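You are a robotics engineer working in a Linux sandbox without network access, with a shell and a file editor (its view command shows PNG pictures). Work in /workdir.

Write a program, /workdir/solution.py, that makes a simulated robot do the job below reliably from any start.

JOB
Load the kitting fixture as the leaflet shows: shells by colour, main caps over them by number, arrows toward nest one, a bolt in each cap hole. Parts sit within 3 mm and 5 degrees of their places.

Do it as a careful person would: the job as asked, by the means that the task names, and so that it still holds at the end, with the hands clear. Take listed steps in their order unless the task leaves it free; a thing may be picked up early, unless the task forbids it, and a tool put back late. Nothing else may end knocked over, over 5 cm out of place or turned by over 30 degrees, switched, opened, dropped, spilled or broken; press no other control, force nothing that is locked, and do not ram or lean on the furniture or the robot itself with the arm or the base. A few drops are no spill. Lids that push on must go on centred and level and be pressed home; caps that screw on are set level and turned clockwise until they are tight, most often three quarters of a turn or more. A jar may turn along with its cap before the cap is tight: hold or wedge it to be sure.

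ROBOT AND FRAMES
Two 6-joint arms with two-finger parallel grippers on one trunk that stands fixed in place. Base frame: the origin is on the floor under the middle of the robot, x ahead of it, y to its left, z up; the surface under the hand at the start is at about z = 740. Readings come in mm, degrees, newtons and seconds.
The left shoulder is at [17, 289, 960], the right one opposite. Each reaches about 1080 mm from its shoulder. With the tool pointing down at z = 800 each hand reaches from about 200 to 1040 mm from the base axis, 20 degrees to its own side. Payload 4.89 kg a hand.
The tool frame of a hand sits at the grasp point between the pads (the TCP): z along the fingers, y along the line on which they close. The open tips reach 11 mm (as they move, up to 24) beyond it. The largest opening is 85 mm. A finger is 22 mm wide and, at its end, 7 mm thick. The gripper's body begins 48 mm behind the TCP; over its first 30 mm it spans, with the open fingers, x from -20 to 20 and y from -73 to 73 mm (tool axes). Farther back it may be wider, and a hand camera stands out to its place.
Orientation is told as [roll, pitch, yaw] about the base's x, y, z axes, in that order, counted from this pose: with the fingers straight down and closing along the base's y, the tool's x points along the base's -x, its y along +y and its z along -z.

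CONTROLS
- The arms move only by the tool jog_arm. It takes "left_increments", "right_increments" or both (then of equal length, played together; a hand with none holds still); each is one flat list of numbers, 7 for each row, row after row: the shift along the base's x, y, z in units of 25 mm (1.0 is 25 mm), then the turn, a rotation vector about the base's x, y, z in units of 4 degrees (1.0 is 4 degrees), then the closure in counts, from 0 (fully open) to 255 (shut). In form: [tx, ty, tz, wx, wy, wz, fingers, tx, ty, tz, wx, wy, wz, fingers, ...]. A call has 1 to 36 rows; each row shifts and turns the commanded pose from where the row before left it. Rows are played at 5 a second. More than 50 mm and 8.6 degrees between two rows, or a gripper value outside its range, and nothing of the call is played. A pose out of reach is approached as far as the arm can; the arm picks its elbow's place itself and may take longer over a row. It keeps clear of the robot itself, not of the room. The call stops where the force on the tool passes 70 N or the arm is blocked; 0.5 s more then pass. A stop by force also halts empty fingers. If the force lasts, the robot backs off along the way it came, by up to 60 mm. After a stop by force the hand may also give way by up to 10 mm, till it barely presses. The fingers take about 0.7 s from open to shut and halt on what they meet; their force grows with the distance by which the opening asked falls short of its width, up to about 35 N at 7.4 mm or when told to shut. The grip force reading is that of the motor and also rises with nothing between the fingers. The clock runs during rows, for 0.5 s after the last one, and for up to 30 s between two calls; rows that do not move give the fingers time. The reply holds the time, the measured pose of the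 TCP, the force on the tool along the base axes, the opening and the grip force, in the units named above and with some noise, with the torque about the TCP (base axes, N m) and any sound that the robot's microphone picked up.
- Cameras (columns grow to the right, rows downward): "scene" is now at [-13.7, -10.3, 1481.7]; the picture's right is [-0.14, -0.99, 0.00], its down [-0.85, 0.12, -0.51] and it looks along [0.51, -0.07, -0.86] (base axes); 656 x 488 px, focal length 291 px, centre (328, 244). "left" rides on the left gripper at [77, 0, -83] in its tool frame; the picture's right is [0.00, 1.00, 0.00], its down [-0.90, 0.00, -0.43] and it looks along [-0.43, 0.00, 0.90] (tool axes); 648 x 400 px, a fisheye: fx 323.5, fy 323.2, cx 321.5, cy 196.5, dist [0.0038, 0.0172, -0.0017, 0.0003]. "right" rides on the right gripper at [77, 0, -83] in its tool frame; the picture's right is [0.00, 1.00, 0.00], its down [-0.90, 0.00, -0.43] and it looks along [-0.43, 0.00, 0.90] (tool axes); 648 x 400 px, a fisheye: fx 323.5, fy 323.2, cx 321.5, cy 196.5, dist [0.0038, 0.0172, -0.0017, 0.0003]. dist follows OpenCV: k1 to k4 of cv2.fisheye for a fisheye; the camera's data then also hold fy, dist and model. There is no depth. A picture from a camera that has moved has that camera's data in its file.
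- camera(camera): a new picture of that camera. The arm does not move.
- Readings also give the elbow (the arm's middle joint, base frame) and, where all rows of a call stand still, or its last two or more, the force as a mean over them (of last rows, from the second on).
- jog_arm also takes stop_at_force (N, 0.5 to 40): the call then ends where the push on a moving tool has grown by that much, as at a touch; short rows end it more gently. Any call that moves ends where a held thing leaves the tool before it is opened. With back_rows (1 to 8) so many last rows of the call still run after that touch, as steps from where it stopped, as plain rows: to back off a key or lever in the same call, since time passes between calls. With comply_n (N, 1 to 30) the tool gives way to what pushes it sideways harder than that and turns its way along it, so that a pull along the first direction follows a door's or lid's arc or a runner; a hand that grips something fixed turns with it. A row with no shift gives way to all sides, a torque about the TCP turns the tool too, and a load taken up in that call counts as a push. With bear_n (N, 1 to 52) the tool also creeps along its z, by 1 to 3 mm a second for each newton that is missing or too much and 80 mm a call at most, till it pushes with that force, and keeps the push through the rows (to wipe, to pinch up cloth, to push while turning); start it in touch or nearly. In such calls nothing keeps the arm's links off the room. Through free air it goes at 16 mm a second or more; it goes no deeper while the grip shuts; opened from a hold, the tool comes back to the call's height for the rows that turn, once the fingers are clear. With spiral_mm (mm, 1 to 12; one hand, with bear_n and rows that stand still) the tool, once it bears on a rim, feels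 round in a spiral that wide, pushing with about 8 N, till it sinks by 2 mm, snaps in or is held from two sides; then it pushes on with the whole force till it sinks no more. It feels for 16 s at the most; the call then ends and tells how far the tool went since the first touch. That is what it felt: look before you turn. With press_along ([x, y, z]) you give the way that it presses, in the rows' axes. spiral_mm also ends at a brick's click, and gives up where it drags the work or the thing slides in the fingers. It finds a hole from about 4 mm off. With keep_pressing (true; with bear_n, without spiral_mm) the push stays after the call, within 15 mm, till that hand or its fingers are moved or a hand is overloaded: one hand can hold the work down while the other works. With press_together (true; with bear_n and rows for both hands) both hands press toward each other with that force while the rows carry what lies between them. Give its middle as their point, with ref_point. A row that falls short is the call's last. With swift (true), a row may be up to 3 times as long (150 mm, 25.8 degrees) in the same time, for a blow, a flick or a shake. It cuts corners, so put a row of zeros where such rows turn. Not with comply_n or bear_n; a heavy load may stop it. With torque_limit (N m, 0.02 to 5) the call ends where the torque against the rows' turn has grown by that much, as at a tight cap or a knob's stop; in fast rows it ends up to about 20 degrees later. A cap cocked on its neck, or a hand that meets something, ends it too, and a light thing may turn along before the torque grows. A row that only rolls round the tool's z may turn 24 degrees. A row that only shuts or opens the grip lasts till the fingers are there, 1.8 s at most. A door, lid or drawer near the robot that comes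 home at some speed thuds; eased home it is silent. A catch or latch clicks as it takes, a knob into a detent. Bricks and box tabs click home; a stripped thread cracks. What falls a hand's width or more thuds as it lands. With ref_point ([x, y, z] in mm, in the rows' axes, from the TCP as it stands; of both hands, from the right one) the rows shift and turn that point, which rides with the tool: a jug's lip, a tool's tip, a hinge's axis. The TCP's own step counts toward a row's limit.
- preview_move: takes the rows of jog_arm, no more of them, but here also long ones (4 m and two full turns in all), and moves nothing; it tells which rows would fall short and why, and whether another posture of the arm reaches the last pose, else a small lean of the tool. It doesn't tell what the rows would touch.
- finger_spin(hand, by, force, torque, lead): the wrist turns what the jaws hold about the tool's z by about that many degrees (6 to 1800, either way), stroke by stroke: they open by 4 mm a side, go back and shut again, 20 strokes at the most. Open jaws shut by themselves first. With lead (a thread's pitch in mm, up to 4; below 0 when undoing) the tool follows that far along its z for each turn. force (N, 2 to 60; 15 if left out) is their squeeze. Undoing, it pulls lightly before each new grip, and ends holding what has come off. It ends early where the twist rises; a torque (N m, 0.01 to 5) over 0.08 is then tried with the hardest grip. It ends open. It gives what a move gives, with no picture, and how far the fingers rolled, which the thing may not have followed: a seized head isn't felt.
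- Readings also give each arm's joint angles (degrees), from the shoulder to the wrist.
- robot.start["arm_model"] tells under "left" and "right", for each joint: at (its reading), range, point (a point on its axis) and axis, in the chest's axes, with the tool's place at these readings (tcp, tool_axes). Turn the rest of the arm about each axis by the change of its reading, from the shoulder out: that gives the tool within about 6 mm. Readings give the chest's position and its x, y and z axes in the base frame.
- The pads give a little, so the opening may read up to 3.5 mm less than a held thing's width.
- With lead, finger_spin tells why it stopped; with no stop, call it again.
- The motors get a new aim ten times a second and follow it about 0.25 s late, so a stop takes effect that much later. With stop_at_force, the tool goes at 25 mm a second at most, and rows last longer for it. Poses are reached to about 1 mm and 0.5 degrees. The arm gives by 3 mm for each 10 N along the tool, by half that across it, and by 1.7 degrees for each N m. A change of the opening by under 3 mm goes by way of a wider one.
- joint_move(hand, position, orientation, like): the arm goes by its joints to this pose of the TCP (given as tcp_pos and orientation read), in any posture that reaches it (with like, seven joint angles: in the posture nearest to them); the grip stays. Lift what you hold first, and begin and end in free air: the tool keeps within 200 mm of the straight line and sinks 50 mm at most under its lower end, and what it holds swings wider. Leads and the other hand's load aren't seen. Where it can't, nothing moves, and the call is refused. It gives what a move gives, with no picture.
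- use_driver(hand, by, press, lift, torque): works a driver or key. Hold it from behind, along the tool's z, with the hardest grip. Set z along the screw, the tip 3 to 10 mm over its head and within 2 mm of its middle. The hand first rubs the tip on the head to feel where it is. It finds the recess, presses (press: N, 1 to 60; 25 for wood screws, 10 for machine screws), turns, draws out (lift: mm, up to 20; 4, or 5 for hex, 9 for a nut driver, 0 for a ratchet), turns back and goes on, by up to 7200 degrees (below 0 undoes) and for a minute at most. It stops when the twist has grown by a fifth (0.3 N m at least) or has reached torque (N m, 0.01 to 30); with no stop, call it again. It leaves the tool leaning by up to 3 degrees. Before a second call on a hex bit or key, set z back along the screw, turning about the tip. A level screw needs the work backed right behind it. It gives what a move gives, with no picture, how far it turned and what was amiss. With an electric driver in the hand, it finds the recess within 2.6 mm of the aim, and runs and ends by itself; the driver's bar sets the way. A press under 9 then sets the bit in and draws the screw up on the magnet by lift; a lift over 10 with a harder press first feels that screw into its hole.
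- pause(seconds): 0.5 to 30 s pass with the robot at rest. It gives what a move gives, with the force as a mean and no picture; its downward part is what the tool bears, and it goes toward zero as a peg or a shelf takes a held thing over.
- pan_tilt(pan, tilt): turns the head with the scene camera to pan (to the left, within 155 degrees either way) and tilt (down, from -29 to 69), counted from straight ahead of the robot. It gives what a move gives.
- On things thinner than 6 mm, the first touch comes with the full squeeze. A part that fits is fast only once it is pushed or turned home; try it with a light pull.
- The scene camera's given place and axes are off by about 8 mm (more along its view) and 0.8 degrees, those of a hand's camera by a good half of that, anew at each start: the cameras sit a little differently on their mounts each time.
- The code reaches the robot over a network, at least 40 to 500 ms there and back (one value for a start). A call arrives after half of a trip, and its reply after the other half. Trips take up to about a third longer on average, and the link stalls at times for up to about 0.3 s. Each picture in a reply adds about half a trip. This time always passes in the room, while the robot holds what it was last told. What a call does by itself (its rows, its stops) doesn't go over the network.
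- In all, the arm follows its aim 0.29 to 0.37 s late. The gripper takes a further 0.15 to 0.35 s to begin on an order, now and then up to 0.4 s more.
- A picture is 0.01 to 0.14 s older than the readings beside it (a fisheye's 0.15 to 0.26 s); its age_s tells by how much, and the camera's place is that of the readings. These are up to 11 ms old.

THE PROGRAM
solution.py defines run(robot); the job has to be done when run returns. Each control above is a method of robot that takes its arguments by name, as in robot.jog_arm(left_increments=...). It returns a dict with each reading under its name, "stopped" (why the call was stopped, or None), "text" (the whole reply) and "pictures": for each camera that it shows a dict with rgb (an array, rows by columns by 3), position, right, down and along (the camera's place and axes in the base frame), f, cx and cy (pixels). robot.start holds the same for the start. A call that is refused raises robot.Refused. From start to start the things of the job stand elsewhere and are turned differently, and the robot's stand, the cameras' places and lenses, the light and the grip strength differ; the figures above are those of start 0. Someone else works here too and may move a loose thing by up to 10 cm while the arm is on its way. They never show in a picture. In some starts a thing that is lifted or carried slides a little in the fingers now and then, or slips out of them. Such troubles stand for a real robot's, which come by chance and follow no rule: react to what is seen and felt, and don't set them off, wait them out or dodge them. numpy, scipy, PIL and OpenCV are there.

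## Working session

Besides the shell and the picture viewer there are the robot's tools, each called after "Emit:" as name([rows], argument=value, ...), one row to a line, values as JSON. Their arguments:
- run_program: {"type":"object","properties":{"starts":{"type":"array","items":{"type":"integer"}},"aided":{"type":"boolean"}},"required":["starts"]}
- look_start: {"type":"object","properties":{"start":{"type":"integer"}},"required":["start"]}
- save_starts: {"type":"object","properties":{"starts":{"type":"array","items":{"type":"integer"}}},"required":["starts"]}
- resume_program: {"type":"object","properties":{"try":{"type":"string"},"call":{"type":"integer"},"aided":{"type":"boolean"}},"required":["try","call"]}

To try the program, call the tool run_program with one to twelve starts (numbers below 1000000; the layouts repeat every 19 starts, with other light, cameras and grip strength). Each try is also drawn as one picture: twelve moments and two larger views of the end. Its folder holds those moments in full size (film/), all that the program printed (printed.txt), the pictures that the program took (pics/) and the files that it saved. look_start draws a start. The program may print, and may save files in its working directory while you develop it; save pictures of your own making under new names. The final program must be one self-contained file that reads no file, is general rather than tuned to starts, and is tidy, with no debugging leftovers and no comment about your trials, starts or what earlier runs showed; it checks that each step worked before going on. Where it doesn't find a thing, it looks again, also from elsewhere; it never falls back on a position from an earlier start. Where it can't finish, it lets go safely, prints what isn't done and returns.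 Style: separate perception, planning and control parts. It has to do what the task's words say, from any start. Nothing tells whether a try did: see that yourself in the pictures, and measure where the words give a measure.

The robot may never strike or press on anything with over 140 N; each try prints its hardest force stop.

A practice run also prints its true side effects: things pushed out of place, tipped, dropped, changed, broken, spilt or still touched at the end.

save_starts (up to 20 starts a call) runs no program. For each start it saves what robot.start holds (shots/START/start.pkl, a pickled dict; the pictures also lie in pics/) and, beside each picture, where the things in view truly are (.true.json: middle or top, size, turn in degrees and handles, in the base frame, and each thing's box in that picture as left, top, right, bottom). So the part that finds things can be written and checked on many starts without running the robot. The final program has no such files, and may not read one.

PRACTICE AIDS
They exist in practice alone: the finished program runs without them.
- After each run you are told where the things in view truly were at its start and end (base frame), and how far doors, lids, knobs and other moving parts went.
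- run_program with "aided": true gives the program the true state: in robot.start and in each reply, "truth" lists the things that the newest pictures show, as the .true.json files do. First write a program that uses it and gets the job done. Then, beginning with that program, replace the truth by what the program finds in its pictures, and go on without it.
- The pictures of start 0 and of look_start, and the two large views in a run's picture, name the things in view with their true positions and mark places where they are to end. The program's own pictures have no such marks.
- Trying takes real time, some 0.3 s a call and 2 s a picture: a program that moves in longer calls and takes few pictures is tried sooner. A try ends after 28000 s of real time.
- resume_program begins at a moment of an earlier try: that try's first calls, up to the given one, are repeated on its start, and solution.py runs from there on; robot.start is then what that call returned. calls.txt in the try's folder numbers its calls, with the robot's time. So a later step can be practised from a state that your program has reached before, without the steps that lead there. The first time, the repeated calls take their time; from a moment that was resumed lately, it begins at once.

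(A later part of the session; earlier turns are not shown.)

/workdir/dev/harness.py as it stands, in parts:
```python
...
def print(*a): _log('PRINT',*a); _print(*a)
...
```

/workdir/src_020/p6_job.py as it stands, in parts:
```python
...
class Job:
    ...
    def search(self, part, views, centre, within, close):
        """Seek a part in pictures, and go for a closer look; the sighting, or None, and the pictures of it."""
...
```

View /workdir/dev/m2.png

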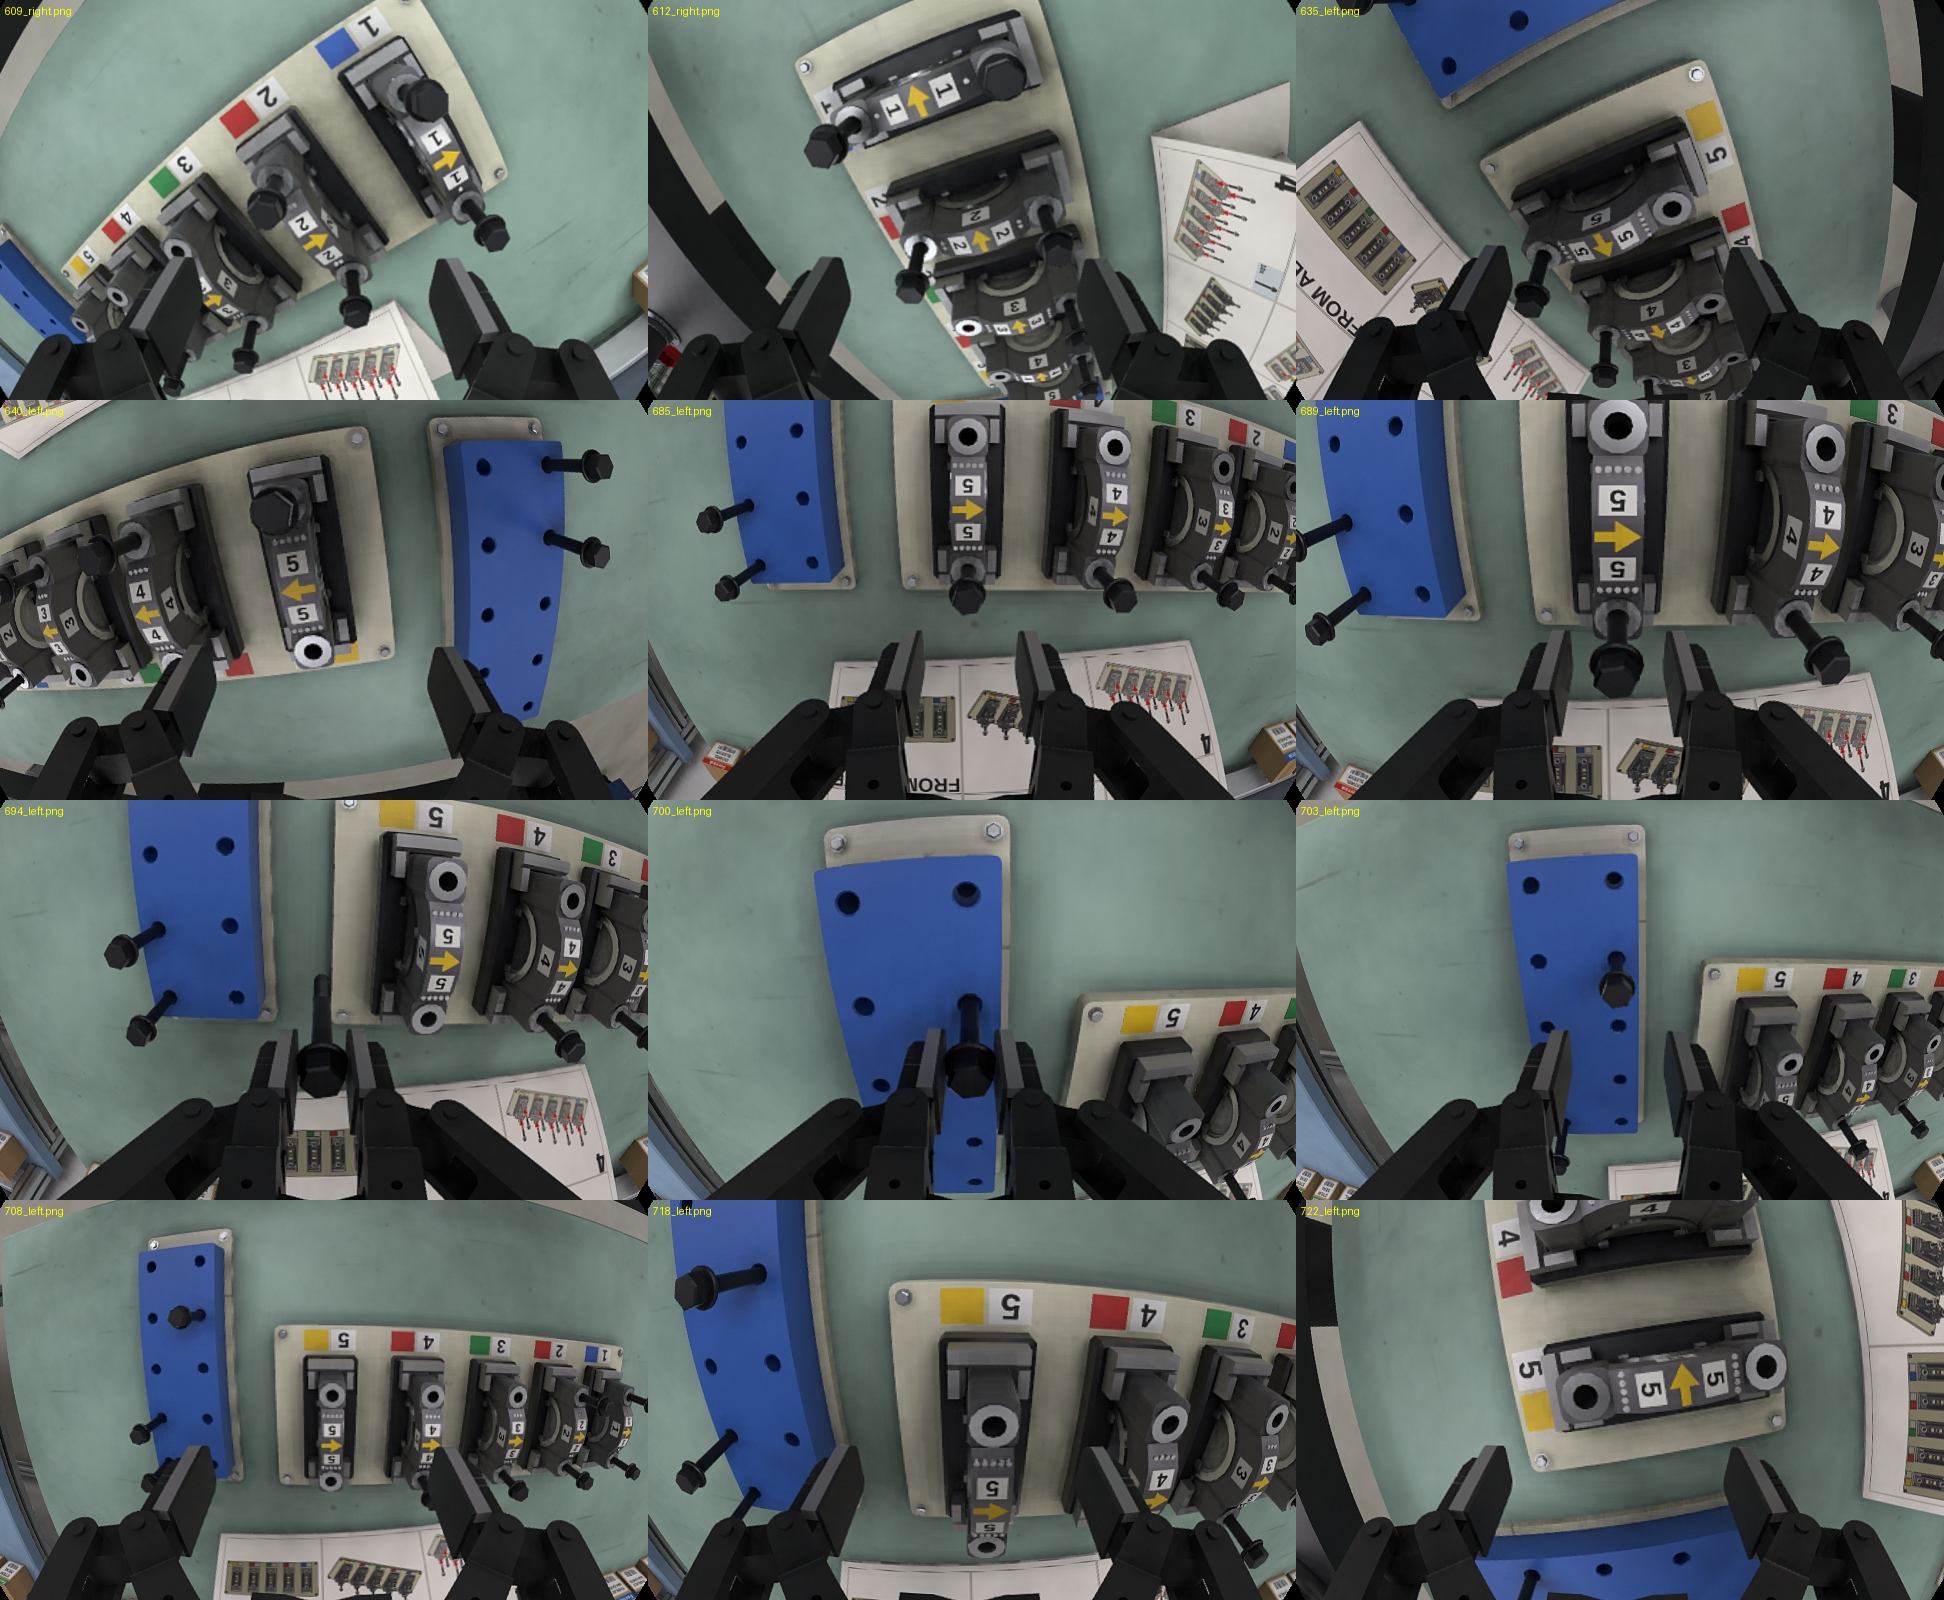

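```bash
cd /workdir; cat dev/harness.py; cat dev/ev.sh; ls runs/019_start108; grep -h -i "trust\|weight" runs/01[6-9]*/log.txt | head -80
```

```text
# ---- development harness: logs everything to log.txt and rec.pkl
import pickle as _pk, time as _tm, traceback as _tb
np.set_printoptions(precision=1,suppress=True,linewidth=200)
_G=globals(); _LOG=[None]; _REC=[None]; _JOB=[None]; _VID=[0]; _TRUTH=[None]; _DEPTH=[0]
def _log(*a):
    j=_JOB[0]; _LOG[0].write('%6.1f '%(j.rig.readings['clock'] if j else 0)+' '.join(str(x) for x in a)+'\n'); _LOG[0].flush()
def _rec(*x): _pk.dump(x,_REC[0]); _REC[0].flush()
def _p6(T): return np.r_[T[:3,3],turn_of(T[:3,:3])]
def _tl(T): return np.r_[T[:3,3],lean_of(T),heading(-T[:3,0])]
def _kind(p): return {SHELL:'shell',CAP:'cap',BOLT:'bolt'}[p.kind]
def _state(w): return dict(parts=[(_kind(p),p.label,p.pose) for p in w.parts],fixed={k:v[1] for k,v in w.fixed.items()},colours=w.colours,digits=w.digits,bench=getattr(w,'_b',None),cams={k:(c.mount,c.white,c.shift) for k,c in _JOB[0].rig.cameras.items()})
def _err(part,T):
    tr=_TRUTH[0]
    if not tr: return ''
    m=apply(T,part.shape.middle); c=[t for t in tr if _kind(part) in t['name']]
    if not c: return ''
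    t=min(c,key=lambda t:np.linalg.norm(m-t['centre'])); d=m-t['centre']
    return 'TRUE d=%s yaw=%s tilt=%s'%(d,t['yaw'],t['tilt']) if np.linalg.norm(d)<25 else ''
class _Robot:
    def __init__(s,r): s.r=r; s.start=r.start; s.Refused=r.Refused; s.n=0
    def __getattr__(s,name):
        def f(**k):
            x=getattr(s.r,name)(**k); s.n+=1
            if name=='camera': _TRUTH[0]=x.get('truth'); s.pic=x['pictures'][k['camera']]
            if (x.get('stopped') and 'as was asked' not in x['stopped']) or x.get('heard') or any('out of reach' in q for q in x):
                h=_JOB[0].hand.side; _log('   !call',s.n,name,(x.get('stopped') or '')[:80].replace('the force on the tool changed by as much as was ask','touch'),x.get('heard'),[q for q in x if 'out of' in q],x.get(h+'_tcp_pos'),'F',x.get(h+'_wrist_force'),'gap',x.get(h+'_finger_gap'))
            if name=='preview_move' and 'fall short' in x['text']: _log('   preview:',x['text'][:230].replace('\n',' '))
            return x
        return f
def _wrap(owner,name,after):
    f=owner[name] if isinstance(owner,dict) else getattr(owner,name)
    def g(*a,**k):
        t=_tm.process_time(); r=f(*a,**k); after(r,_tm.process_time()-t,*a,**k); return r
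    if isinstance(owner,dict): owner[name]=g
    else: setattr(owner,name,g)
def _pic(v,t,rig,name):
    v.id=_VID[0]; _VID[0]+=1; p=dict(rig.robot.pic); p['rgb']=cv2.imencode('.png',np.asarray(p['rgb']))[1].tobytes()
    j=_JOB[0]
    _rec('view',v.id,name,p,[(h.gap,h.tool) for h in rig.hands.values()],_TRUTH[0],_state(j.world),rig.robot.n,(j.world.parts.index(j.in_hand),j.held) if j.in_hand else None)
_wrap(Rig,'picture',_pic)
_wrap(World,'set_bench',lambda r,t,w,c:setattr(w,'_b',c))
def _sg(s): return 'None' if s is None else '%s s%.2f a%.2f e%.2f n%d'%(_p6(s.pose),s.suits,s.adds,s.traced,s.area)
def _seen(name):
    def after(r,t,views,world,part,*a):
        vs=views if isinstance(views,list) else [views]; x=''
        if name=='find_in_hand': x='slide %s'%_p6(inverse(a[0])@r.pose@inverse(a[1]))
        if name=='track': x='d %s'%np.r_[apply(r.pose,part.shape.middle)-apply(a[0],part.shape.middle),turn_of(r.pose[:3,:3]@a[0][:3,:3].T)]
        _log('  ',name,part,[v.id for v in vs],_sg(r),x,_err(part,r.pose) if r else '','%.1fs'%t)
        _rec('call',name,[v.id for v in vs],_state(world),world.parts.index(part),a,r and r.pose,r and (r.suits,r.adds,r.area))
    _wrap(_G,name,after)
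for _n in ('track','find_in_hand','find_upright','find_fallen'): _seen(_n)
_wrap(_G,'calibrate',lambda r,t,v,w:_log('calibrate',len(v),_p6(r[0]),'share %.2f'%r[1],[np.r_[c.mount,c.shift].round(2).tolist() for c in list(_JOB[0].rig.cameras.values())[:2]],'%.1fs'%t))
_wrap(_G,'refine_fixed',lambda r,t,v,w,n:_log('fixed',n,_p6(inverse(w.fixture)@w.fixed[n][1])))
_wrap(_G,'find_bench',lambda r,t,v,w:_log('bench',(r[[0,2]]-w.fixture[:2,3]).ravel()))
_wrap(_G,'read_cap',lambda r,t,v,w,p:_log('   read_cap',[x.id for x in v],'flip' if apart(p,r[0])[1]>90 else '',r[1].round(2).tolist()))
_wrap(Job,'choose_transfer',lambda r,t,j,p:_log('transfer',p,'call',j.rig.robot.n,r and (r.arm.side,str(_tl(r.pick)),int(r.width),int(r.opening)),'%.1fs'%t))
_wrap(Job,'choose_release',lambda r,t,j,p:_log('   release',_p6(inverse(j.world.fixture)@r[0].seat),'tool',_tl(r[0].tool(j.held)),'fall %.1f'%r[0].fall,'n',len(r[1]),'%.1fs'%t))
_wrap(Hand,'feel_to',lambda r,t,h,p,f:_log('   feel',h.tool[:3,3]-p[:3,3],'F',h.rig.readings[h.side+'_wrist_force']))
_wrap(Hand,'settle_at',lambda r,t,h,p,*a:_log('   settle',h.tool[:3,3]-p[:3,3]))
_wrap(Hand,'close_on',lambda r,t,h,w:_log('   close',w,h.gap,'misreading',_p6(_JOB[0].misreading),h.rig.readings[h.side+'_grasp_force'],'call',h.rig.robot.n))
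_wrap(Job,'push_free',lambda r,t,j,p,**k:_log('PUSH',p,k,r,'call',j.rig.robot.n,'%.1fs'%t))
_wrap(Job,'make_room',lambda r,t,j,p:_log('ROOM',p,r,'call',j.rig.robot.n))
_wrap(Job,'check_bolt',lambda r,t,j,rel:_log('   check_bolt',r,'tip',(j.hand.tool@j.held)[:3,3]-rel.seat[:3,3],'misreading',_p6(j.misreading)))
_lose=Part.lose
def _l(s,near=None):
    c=_tb.extract_stack()[-2].name; _lose(s,near)
    if c!='pick_up' or _JOB[0].in_hand is not s: _log('   LOST',s,'in',c,s.last_seen)
Part.lose=_l
_print=print
def print(*a): _log('PRINT',*a); _print(*a)
Job.TIME_LIMIT=3000
def _begin(robot):
    _LOG[0]=open('log.txt','w'); _REC[0]=open('rec.pkl','wb'); _JOB[0]=Job(_Robot(robot)); return _JOB[0]
def _end(j):
    _rec('end',_state(j.world)); _print('clock',j.rig.readings['clock'],'calls',j.rig.robot.n,'pics',_VID[0],'cpu',round(_tm.process_time()))
def run(robot):
    j=_begin(robot)
    try: j.run()
    except Exception: _log(_tb.format_exc()); _print(_tb.format_exc()[-700:])
    _end(j)
#!/bin/bash
# events of a run
grep -h "PRINT\|LOST\|!call\|find_fallen\|Error\|DROP\|PUSH\|ROOM" "$@" | sed 's/jog_arm stopped in row/row/; s/the commanded pose.*None/ /; s/the held thing left the tool/LEFT/' | cut -c1-200
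calls.txt
film
film.png
log.txt
pics
printed.txt
rec.pkl
solution.py
```

```bash
cd /workdir; ls dev; cat dev/build.py dev/sub.py; nproc
```

```text
ba.py
base.py
build.py
cal0.pkl
cam.py
drop.py
e1.py
e2.py
e3.py
e4.py
e5.py
e6.py
e7.py
ev.sh
fallen.pkl
final_020.py
g1.py
g2.py
g3.py
g4.py
g5.py
g6.py
g7.py
h1.py
h10.py
h11.py
h12.py
h2.py
h3.py
h4.py
h5.py
h6.py
h7.py
h8.py
h9.py
harness.py
i1.py
i2.py
i3.py
i4.py
inhand.pkl
j1.py
j2.py
j3.py
j4.py
j5.py
j6.py
j7.py
j8.py
k1.py
k2.py
k3.py
k4.py
k5.py
l1.py
l2.py
l3.py
m0_left.npy
m1.png
m2.png
mh.py
mont.py
mv.py
ov.py
rec.py
sol.py
sub.py
t1.py
t2.py
t3.py
vis.py
import sys,glob
src='\n\n\n'.join(open(f).read().strip() for f in sorted(glob.glob('/workdir/src/p*.py')))+'\n'
open('/workdir/dev/sol.py','w').write(src)
if len(sys.argv)>1:
    extra=''.join('\n\n'+open(f).read() for f in sys.argv[1:] if f!='final')
    open('/workdir/solution.py','w').write(src+extra)
def sub(f,*pairs):
    s=open(f).read()
    for a,b in pairs:
        assert s.count(a)==1,(a,s.count(a)); s=s.replace(a,b)
    open(f,'w').write(s)
def cut(f,start,end,new):
    s=open(f).read(); assert s.count(start)==1,(start,s.count(start)); a=s.index(start); b=s.index(end,a+1) if end else len(s)
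    open(f,'w').write(s[:a]+new+s[b:])
2
```

```bash
cd /workdir; python - <<'E'
import glob,re,math
for f in sorted(glob.glob('runs/01[4-9]*/log.txt')):
    out=[]
    for l in open(f):
        if 'find_fallen' in l:
            m=re.search(r's([\d.]+) a(-?[\d.]+) e([\d.]+) n(\d+)',l)
            who=re.search(r'find_fallen (.*?) \[',l).group(1)
            if m:
                s,a,e,n=map(float,m.groups()); w=math.sqrt(n)*(a+2*(e-.4))
                out.append('%s:%s:%.0f'%(l.split()[0].split('.')[0],who.split()[-1] if 'cap' not in who else 'cap',w))
            else: out.append('%s:%s:-'%(l.split()[0].split('.')[0],who.split()[-1]))
        elif 'PUSH' in l or 'ROOM' in l: out.append(' '.join(l.split()[1:5])[:28].upper())
    if out: print(f.split('/')[1],' '.join(out)[:700])
E
```

```text
014_start1 391:cap:152 419:cap:256
014_start4 760:bolt:40 786:bolt:65 928:bolt:2 955:bolt:43 1016:bolt:39 1044:bolt:51
014_start6 900:bolt:38 928:bolt:54 955:bolt:-2 981:bolt:45
014_start7 297:shell:144 321:shell:220 397:cap:104 422:cap:145 447:cap:107 472:cap:132 538:cap:64 562:cap:93 591:cap:68 616:cap:91 643:cap:65 668:cap:93 1081:bolt:4 1109:bolt:48 1173:bolt:-4 1199:bolt:61 1250:bolt:62 1277:bolt:115 1374:bolt:72 1401:bolt:109 1441:bolt:- 1481:bolt:-3 1511:bolt:- 1545:bolt:- 1615:bolt:- 1648:bolt:- 1689:bolt:-11 1719:bolt:- 1755:bolt:- 1826:bolt:- 1890:bolt:-6 1916:bolt:76
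014_start8 644:bolt:49 672:bolt:69 865:bolt:36 891:bolt:62 955:bolt:-3 982:bolt:78 1046:bolt:-6 1073:bolt:-5 1103:bolt:46 1130:bolt:43 1159:bolt:-1 1187:bolt:64 1275:bolt:31 1300:bolt:17
015_start10 477:shell:- 523:shell:- 574:shell:18 604:shell:- 691:shell:14 732:shell:- 761:shell:- 807:shell:- 857:shell:17 892:shell:23 954:shell:17 984:shell:- 1021:shell:- 1071:shell:15 1104:shell:- 1191:shell:- 1225:shell:12 1255:shell:- 1301:shell:- 1348:shell:14 1376:shell:- 1460:shell:- 1529:cap:164 1561:cap:230 1729:cap:142 1761:cap:201 1796:cap:132 1825:cap:215 1861:cap:136 1895:3:- 1942:cap:235 1982:cap:219 2018:cap:36 2049:cap:202 2088:cap:136 2119:3:- 2166:3:- 2213:cap:120 2247:cap:227 2283:cap:146 2315:cap:225 2392:cap:127 2423:cap:222 2536:cap:78 2566:cap:117 2653:cap:113 2684:cap:156 2744:cap:117 2776:cap:161 2839:cap:111 2869:cap:151 2929:cap:117 2958:cap:170 3021:cap:105 3051:cap:156 317
015_start11 330:shell:140 359:shell:207 443:shell:137 471:shell:222 576:shell:63 604:shell:91 688:shell:23 714:shell:57 761:shell:27 787:shell:61 868:shell:33 896:shell:88 1109:cap:152 1136:cap:253 1290:cap:149 1317:cap:224 1568:bolt:73 1599:bolt:121 1764:bolt:63 1797:bolt:80 1849:bolt:53 1880:bolt:83 1928:bolt:52 1963:bolt:82 2016:bolt:53 2048:bolt:59 2097:bolt:48 2128:bolt:86 2180:bolt:50 2212:bolt:80 2481:bolt:63 2514:bolt:85 2650:bolt:53 2682:bolt:119 2743:bolt:76 2773:bolt:127 3237:bolt:76 3267:bolt:128 3390:bolt:76 3420:bolt:124
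015_start13 285:shell:130 316:shell:217 373:shell:123 403:shell:200 556:shell:144 588:shell:200 653:shell:135 685:shell:202 761:shell:147 793:shell:217 908:shell:143 940:shell:218 1094:4:- 1142:4:- 1195:cap:40 1227:4:- 1322:cap:45 1356:4:- 1387:4:- 1424:4:- 1473:cap:39 1504:4:- 1596:cap:50 1636:4:- 1671:4:- 1710:4:- 1765:4:- 1862:cap:38 1897:4:- 2012:cap:33 2045:2:- 2096:cap:270 2135:cap:243 2217:cap:149 2249:cap:211 2387:bolt:69 2421:bolt:122 2541:bolt:70 2581:bolt:121 2644:bolt:66 2676:bolt:101 2895:bolt:54 2928:bolt:89 3132:bolt:70 3164:bolt:106 3347:bolt:70 3381:bolt:118 3565:bolt:74 3603:bolt:118
015_start15 351:shell:48 383:shell:70
015_start16 319:shell:57 349:shell:114 451:shell:44 480:shell:103 558:shell:132 585:shell:204 665:shell:114 693:shell:180 888:cap:121 916:cap:168 957:cap:102 985:cap:139 1024:cap:120 1052:cap:174 1165:cap:155 1192:cap:243 1277:cap:135 1305:cap:255 1407:cap:125 1436:cap:217 1466:shell:28 1494:shell:26 1584:shell:33 1611:shell:- 1658:shell:- 1700:shell:22 1729:shell:- 1809:shell:41 1845:shell:- 1873:shell:32 1904:shell:- 1945:shell:- 1988:shell:17 2016:shell:- 2097:shell:26 2132:shell:- 2165:shell:33 2191:shell:- 2228:shell:41 2266:shell:30 2364:cap:125 2391:cap:194 2502:bolt:59 2531:bolt:109 2576:bolt:67 2603:bolt:97 2650:bolt:59 2679:bolt:110 2723:bolt:68 2752:bolt:98 2795:bolt:57 2826:bolt:108 2854:she
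015_start17 200:shell:143 259:shell:197 313:shell:119 344:shell:186
015_start18 285:shell:148 313:shell:221 451:shell:64 479:shell:109 563:shell:50 591:shell:101
015_start19 376:shell:50 405:shell:78
015_start22 277:shell:127 306:shell:197 388:shell:126 416:shell:206 507:shell:141 534:shell:218 625:shell:135 653:shell:195 831:cap:144 858:cap:230 1390:cap:156 1417:cap:246 1853:cap:155 1880:cap:238 2987:bolt:79 3017:bolt:124 3216:bolt:- 3257:bolt:- 3306:bolt:- 3392:bolt:- 3429:bolt:- 3477:bolt:- 3521:bolt:4 3549:bolt:- 3628:bolt:- 3662:bolt:- 3696:bolt:- 3745:bolt:- 3831:bolt:-
015_start9 361:shell:144 391:shell:227 447:shell:145 476:shell:210 759:cap:145 787:cap:222 855:cap:144 883:cap:236 923:cap:147 950:cap:227 1024:cap:113 1051:cap:119 1129:cap:141 1155:cap:194 1204:cap:187 1230:cap:298 1394:bolt:63 1424:bolt:- 1458:bolt:109 1493:bolt:- 1532:bolt:58 1566:bolt:- 1642:bolt:78 1688:bolt:- 1715:bolt:75 1748:bolt:102 1789:bolt:- 1834:bolt:96 1869:bolt:- 1910:bolt:57 1944:bolt:- 2024:bolt:76 2069:bolt:- 2098:bolt:40 2129:bolt:- 2164:bolt:106 2205:bolt:- 2249:bolt:57 2283:bolt:- 2362:bolt:78 2400:bolt:- 2501:bolt:82 2531:bolt:134 2612:bolt:58 2642:bolt:44 2675:bolt:61 2705:bolt:61 2738:bolt:59 2768:bolt:47 2802:bolt:60 2833:bolt:42 2866:bolt:62 2896:bolt:35 2997:bolt:65 3026:bol
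016_start20 248:shell:115 280:shell:206 426:shell:64 455:shell:155 526:shell:128 558:shell:251 693:shell:129 725:shell:239 879:cap:172 910:cap:322 1071:cap:144 1104:cap:277 1190:cap:138 1223:cap:254 1523:bolt:54 1554:bolt:102 PUSH BOLT TRUE CALL 1617:bolt:75 1650:bolt:145 1824:bolt:74 1859:bolt:139 1967:bolt:77 2001:bolt:136 PUSH BOLT TRUE CALL 2059:bolt:76 2090:bolt:142 2146:bolt:79 2177:bolt:152 2355:bolt:72 2385:bolt:137 2559:bolt:81 2588:bolt:149 2667:bolt:75 2691:bolt:150 2775:bolt:79 2804:bolt:151 2882:bolt:81 2915:bolt:155 2993:bolt:79 3022:bolt:146 3124:bolt:56 3157:bolt:117 3404:bolt:80 3435:bolt:146 3516:bolt:79 3547:bolt:147 3625:bolt:77 3657:bolt:145
016_start21 241:shell:62 270:shell:118 356:shell:38 384:shell:102 445:shell:- 488:shell:85 522:shell:103 648:shell:127 676:shell:239 799:shell:64 828:shell:134 890:shell:39 919:shell:108 976:shell:133 1004:shell:246 1049:shell:122 1074:shell:230 1361:cap:135 1388:cap:260 1485:cap:111 1513:cap:196 1627:bolt:72 1657:bolt:136 1812:bolt:72 1838:bolt:137 1944:bolt:30 1974:bolt:43 2155:bolt:75 2180:bolt:144 2265:bolt:46 2291:bolt:74 PUSH BOLT FALSE CALL 2367:bolt:79 2394:bolt:146 PUSH BOLT TRUE CALL 2440:bolt:77 2465:bolt:137 2731:bolt:75 2757:bolt:137
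016_start23 210:shell:56 241:shell:107 359:shell:- 393:shell:- 439:shell:- 521:shell:- 566:shell:- 610:shell:- 656:shell:- 739:shell:- 875:shell:141 905:shell:255 992:shell:153 1022:shell:263 1075:shell:153 1104:shell:264 1157:shell:157 1186:shell:269 PUSH YELLOW SHELL TRUE 1231:shell:142 1259:shell:243 PUSH YELLOW SHELL FALSE ROOM YELLOW SHELL FALSE 1296:shell:148 1324:shell:265 PUSH YELLOW SHELL FALSE ROOM YELLOW SHELL FALSE 1472:cap:119 1500:cap:197 1582:bolt:79 1611:bolt:145 1693:bolt:76 1722:bolt:145 1892:bolt:77 1922:bolt:142 2050:bolt:77 2079:bolt:143 2150:bolt:75 2180:bolt:143 2252:bolt:77 2283:bolt:143 2361:bolt:- 2397:bolt:163 2430:bolt:175 2505:bolt:75 2530:bolt:143 2601:bolt:- 2634:bolt:163 
016_start24 254:shell:136 282:shell:241 355:shell:137 383:shell:239 455:shell:137 483:shell:240 570:cap:141 597:cap:237 647:cap:140 676:cap:265 747:cap:110 775:cap:194 863:cap:162 892:cap:317 933:cap:161 962:cap:327 1141:bolt:79 1168:bolt:144 1216:bolt:75 1243:bolt:145 1390:bolt:73 1416:bolt:139 1479:bolt:76 1506:bolt:147 1559:bolt:74 1587:bolt:148 1643:bolt:77 1671:bolt:150 1775:bolt:75 1805:bolt:153 1831:bolt:44 1858:bolt:62 1998:bolt:58 2026:bolt:103 2156:bolt:74 2185:bolt:138 PUSH BOLT TRUE CALL 2233:bolt:77 2260:bolt:149 2318:bolt:78 2345:bolt:144 2425:bolt:77 2453:bolt:150 2503:bolt:76 2530:bolt:136 PUSH BOLT TRUE CALL 2583:bolt:66 2611:bolt:130 2691:bolt:73 2719:bolt:126 PUSH BOLT TRUE CALL 2765:
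016_start25 197:shell:129 226:shell:243 309:shell:134 338:shell:245 412:shell:61 439:shell:100 470:shell:50 499:shell:101 571:shell:9 598:shell:- 638:shell:52 671:shell:79 720:shell:8 748:shell:- 780:shell:58 814:shell:74 848:shell:7 875:shell:7 909:shell:- 951:shell:7 982:shell:- 1017:shell:8 1046:shell:- 1121:shell:- 1184:shell:45 1211:shell:101 1333:shell:16 1358:shell:14 1383:shell:137 1409:shell:227 PUSH RED SHELL FALSE ROOM RED SHELL FALSE 1436:shell:52 1459:shell:101 1523:shell:147 1551:shell:264 1627:shell:25 1653:shell:76 1826:shell:- 1868:shell:86 1901:shell:112 2038:shell:51 2057:shell:113 2123:shell:51 2150:shell:113 2239:cap:177 2267:cap:321 2354:cap:155 2381:cap:266 2458:cap:104 2484:cap:1
016_start26 208:shell:127 240:shell:235 328:shell:51 356:shell:101 426:shell:- 462:shell:80 497:shell:99 609:shell:138 638:shell:245 686:shell:131 716:shell:245 807:shell:20 836:shell:54 PUSH GREEN SHELL TRUE 890:shell:35 919:shell:90 953:shell:24 981:shell:86 1035:shell:33 1065:shell:86 1100:shell:38 1130:shell:89 1170:shell:30 1200:shell:87 1235:shell:28 1260:shell:82 1315:shell:123 1343:shell:220 1436:shell:151 1465:shell:250 1561:cap:159 1591:cap:283 1684:cap:127 1713:cap:224 1744:shell:29 1774:shell:71 1870:shell:46 1900:shell:94 1955:shell:52 1985:shell:100 2043:cap:154 2072:cap:254 2181:bolt:56 2210:bolt:88 2286:bolt:75 2317:bolt:139 2432:bolt:71 2462:bolt:136 2694:shell:50 2721:shell:90 PUSH RED
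017_start27 277:shell:39 306:shell:94 394:shell:136 423:shell:242 489:shell:136 517:shell:219 602:cap:169 631:cap:305 722:cap:160 750:cap:299 983:cap:181 1011:cap:321
017_start28 305:shell:52 334:shell:126 397:shell:51 426:shell:121 503:shell:55 533:shell:121 597:shell:146 627:shell:275 824:cap:137 852:cap:267 1150:bolt:69 1178:bolt:118 1266:bolt:- 1299:bolt:- 1338:bolt:10 1373:bolt:10 PUSH BOLT {} FALSE ROOM BOLT TRUE CALL PUSH BOLT {} FALSE ROOM BOLT FALSE CALL PUSH BOLT {'ANYHOW': TRUE} 1450:bolt:- 1489:bolt:18 1514:bolt:- 1556:bolt:- 1627:bolt:5 1653:bolt:- 1679:bolt:- 1719:bolt:- 1759:bolt:12 1794:bolt:7 1917:bolt:83 1943:bolt:149 2052:bolt:- 2091:bolt:- 2130:bolt:3 2164:bolt:14 PUSH BOLT {} FALSE ROOM BOLT TRUE CALL PUSH BOLT {} FALSE ROOM BOLT TRUE CALL PUSH BOLT {} FALSE ROOM BOLT TRUE CALL PUSH BOLT {} FALSE ROOM BOLT FALSE CALL PUSH BOLT {'ANYHOW': TRUE}
017_start29 252:shell:27 284:shell:89 324:shell:36 356:shell:92 498:shell:125 531:shell:217 624:shell:52 655:shell:94 721:shell:54 753:shell:111 821:shell:34 854:shell:94 927:shell:120 959:shell:214 1081:shell:152 1108:shell:265 1163:cap:168 1193:cap:309 1292:cap:137 1320:cap:254 1463:cap:156 1492:cap:284 1744:bolt:72 1773:bolt:121 PUSH BOLT {} TRUE 1829:bolt:74 1859:bolt:137 2162:bolt:78 2191:bolt:138 2276:bolt:79 2307:bolt:147
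017_start30 225:shell:67 256:shell:141 331:shell:31 365:shell:87 508:shell:127 539:shell:221 1078:bolt:61 1112:bolt:104 PUSH BOLT {} TRUE 1172:bolt:72 1201:bolt:136 1341:bolt:5 1341:bolt:4 PUSH BOLT {} FALSE ROOM BOLT TRUE CALL PUSH BOLT {} FALSE ROOM BOLT TRUE CALL PUSH BOLT {} FALSE ROOM BOLT TRUE CALL PUSH BOLT {} FALSE ROOM BOLT FALSE CALL PUSH BOLT {'ANYHOW': TRUE} 1528:bolt:5 1558:bolt:- 1607:bolt:- 1655:bolt:- 1739:bolt:- 1779:bolt:- 1822:bolt:12 1843:bolt:- 1882:bolt:36 1915:bolt:121
017_start31 312:shell:133 341:shell:215 702:bolt:81 730:bolt:141 PUSH BOLT {} TRUE 789:bolt:70 817:bolt:140 1080:bolt:63 1108:bolt:134 PUSH BOLT {} TRUE 1165:bolt:78 1191:bolt:148
017_start32 193:shell:134 222:shell:237 303:shell:60 331:shell:105 394:shell:45 423:shell:102 466:shell:44 496:shell:101 556:shell:61 585:shell:122 676:shell:66 707:shell:112 771:shell:44 801:shell:99 896:shell:130 927:shell:240 1249:bolt:82 1276:bolt:147
018_start100 645:bolt:58 676:bolt:103 745:bolt:48 778:bolt:91 PUSH BOLT {} TRUE 838:bolt:75 867:bolt:142 1245:bolt:59 1276:bolt:105
018_start102 293:shell:141 323:shell:258 470:cap:157 500:cap:286 598:cap:148 627:cap:280 785:cap:169 810:cap:305 1076:bolt:82 1106:bolt:149 1293:bolt:74 1322:bolt:130 1689:bolt:68 1719:bolt:131 PUSH BOLT {} TRUE 1771:bolt:69 1801:bolt:135
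018_start103 227:shell:138 257:shell:242
018_start104 254:shell:127 284:shell:236
019_start110 202:shell:135 231:shell:243 841:bolt:67 872:bolt:131
019_start112 240:shell:143 272:shell:254 714:bolt:67 745:bolt:119 PUSH BOLT {} TRUE 807:bolt:74 838:bolt:142
019_start113 497:cap:160 527:cap:313 633:cap:144 664:cap:261 715:cap:153 745:cap:278 1031:bolt:69 1061:bolt:135 1137:bolt:77 1167:bolt:142 1341:bolt:70 1377:bolt:133
019_start114 192:shell:130 221:shell:235
```

```bash
cd /workdir; awk '$1>1230' runs/017_start28/log.txt | grep "PRINT\|LOST\|find_fallen\|DROP\|PUSH\|ROOM" | cut -c1-220 | head -60; echo; awk '$1>1280' runs/017_start30/log.txt | grep "PRINT\|LOST\|find_fallen\|DROP\|PUSH\|ROOM" | cut -c1-220 | head -50
```

```text
1246.2 DROP bolt [-44.3  94.3 145.6]
1248.3 PRINT bolt: it slipped out of the fingers
1248.3    LOST bolt in note_drop [591.4  44.2 885.6]
1266.6    find_fallen bolt [174, 175, 176] None   3.2s
1299.0    find_fallen bolt [177, 178, 179, 180] None   5.1s
1338.2    find_fallen bolt [181, 182, 183, 184, 185, 186] [ 575.2 -246.9  791.5   30.8   88.2   25.1] s0.95 a0.16 e0.55 n474   8.0s
1373.7    find_fallen bolt [181, 182, 187, 188, 189] [ 638.8 -242.9  814.   162.6   -4.   -71.3] s0.96 a0.07 e0.51 n1211   4.0s
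1373.7 PUSH bolt {} False call 761 0.0s
1422.0 ROOM bolt True call 782
1422.0 PUSH bolt {} False call 782 0.0s
1422.0 ROOM bolt False call 782
1422.0 PUSH bolt {'anyhow': True} False call 782 5.5s
1422.0    LOST bolt in advance [ 604.4 -243.8  782.4]
1422.0 PRINT bolt: no way to grip it was found
1450.0    find_fallen bolt [196, 197, 198] None   3.8s
1489.5    find_fallen bolt [199, 200, 201, 202] [ 629.7 -156.7  821.5  -11.8  121.6   32.9] s0.95 a0.22 e0.52 n1587   4.8s
1514.6    find_fallen bolt [202, 200, 203, 204, 205] None   4.8s
1556.2    find_fallen bolt [206, 207, 208, 209, 210, 211] None   7.9s
1627.1    find_fallen bolt [212, 213, 214, 215, 216, 217, 218, 219, 220, 221, 222, 223] [ 576.2 -154.2  790.1  -18.3   90.5  -13.5] s0.95 a0.13 e0.42 n1027   14.0s
1653.5    find_fallen bolt [217, 216, 224] None   2.3s
1653.5 PRINT bolt: it was not found
1679.7    find_fallen bolt [225, 226, 227] None   4.2s
1719.9    find_fallen bolt [228, 229, 230, 231] None   4.2s
1759.2    find_fallen bolt [232, 233, 234, 235, 236, 237] [ 575.5 -246.7  790.5   -2.9   88.6   -7.3] s0.95 a0.19 e0.57 n486   7.6s
1794.5    find_fallen bolt [232, 233, 238, 239, 240] [ 669.2 -243.   796.9  130.6   -6.5 -118. ] s0.93 a0.08 e0.43 n2202   4.6s
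1898.2 PRINT bolt: it slipped out of the fingers
1898.2    LOST bolt in note_drop [ 508.9 -222.8  800.5]
1917.4    find_fallen bolt [255, 256, 257] [ 495.2 -334.8  745.9  -72.3   53.4   46.7] s0.90 a0.58 e0.90 n2744   4.3s
1943.9    find_fallen bolt [257, 256, 258, 259, 260] [ 495.3 -334.6  745.5   -6.2  113.3  120.4] s0.91 a0.59 e0.84 n10280   4.1s
2034.5    LOST bolt in confirm [ 622.7 -243.   792.2]
2052.9    find_fallen bolt [278, 279, 280] None   3.7s
2091.6    find_fallen bolt [281, 282, 283, 284] None   4.1s
2130.0    find_fallen bolt [285, 286, 287, 288, 289, 290] [ 574.2 -250.5  796.2  -20.2   94.6  -20.2] s0.87 a0.05 e0.44 n553   6.3s
2164.7    find_fallen bolt [285, 286, 291, 292, 293] [ 667.6 -218.9  798.5 -154.8  -11.6   60.8] s0.90 a-0.06 e0.63 n1248   4.7s
2164.7 PUSH bolt {} False call 1134 0.1s
2224.1 ROOM bolt True call 1161
2224.1 PUSH bolt {} False call 1161 0.1s
2263.0 ROOM bolt True call 1185
2263.0 PUSH bolt {} False call 1185 0.1s
2298.9 ROOM bolt True call 1207
2298.9 PUSH bolt {} False call 1207 0.1s
2298.9 ROOM bolt False call 1207
2320.2    LOST bolt in push_free [ 672.6 -210.6  765.3]
2321.9 PUSH bolt {'anyhow': True} True call 1214 5.2s
2321.9 PRINT Stopped: the job takes too long
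2330.8 PRINT Not in place: bolt, bolt, bolt, bolt

1317.5 DROP bolt [  95.  -159.1  106.6]
1319.6 PRINT bolt: it slipped out of the fingers
1319.6    LOST bolt in note_drop [ 730.5 -208.9  846.6]
1341.2    find_fallen bolt [158, 159, 160] [682.7 101.3 786.8  45.6 106.5 -78.4] s0.93 a0.05 e0.50 n353   4.6s
1341.2    find_fallen bolt [158, 159] [681.5  97.4 792.7  34.6 112.6 -86.2] s0.82 a-0.04 e0.50 n589   1.5s
1341.2 PUSH bolt {} False call 649 0.0s
1392.3 ROOM bolt True call 670
1392.3 PUSH bolt {} False call 670 0.0s
1438.4 ROOM bolt True call 692
1438.4 PUSH bolt {} False call 692 0.0s
1479.9 ROOM bolt True call 713
1479.9 PUSH bolt {} False call 713 0.0s
1479.9 ROOM bolt False call 713
1504.4    LOST bolt in push_free [745.7  74.5 783.8]
1506.3 PUSH bolt {'anyhow': True} True call 720 6.2s
1528.2    find_fallen bolt [179, 180, 181] [611.7 119.2 800.7 -28.   96.1 -16.7] s0.90 a0.04 e0.43 n2039   3.2s
1558.8    find_fallen bolt [179, 181, 182, 183, 184] None   4.0s
1607.9    find_fallen bolt [185, 186, 187, 188] None   4.5s
1655.8    find_fallen bolt [189, 190, 191, 192, 193, 194] None   8.4s
1739.4    find_fallen bolt [195, 196, 197, 198, 199, 200, 201, 202, 203, 204, 205, 206] None   12.3s
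1739.4 PRINT bolt: it was not found
1779.3    find_fallen bolt [207, 208, 209] None   3.8s
1822.8    find_fallen bolt [210, 211, 212, 213] [ 657.3   50.4  794.4  109.1    7.1 -118. ] s0.93 a-0.03 e0.73 n358   3.7s
1843.7    find_fallen bolt [211, 213, 214, 215] None   3.7s
1882.4    find_fallen bolt [216, 217, 218, 219, 220, 221] [ 752.4 -250.9  740.6   -0.5   -0.4   32.9] s0.89 a0.13 e0.88 n1116  TRUE d=[-0.1  0.4  1.3] yaw=-25.0 tilt=0 8.5s
1915.1    find_fallen bolt [218, 219, 222, 223, 224] [ 752.  -250.9  740.3   -0.1   -0.1 -110.9] s0.91 a0.38 e0.86 n8666  TRUE d=[0.  0.2 1. ] yaw=-25.0 tilt=0 4.4s
2317.3 PRINT Stopped: the job takes too long
2324.7 PRINT Not in place: bolt
```

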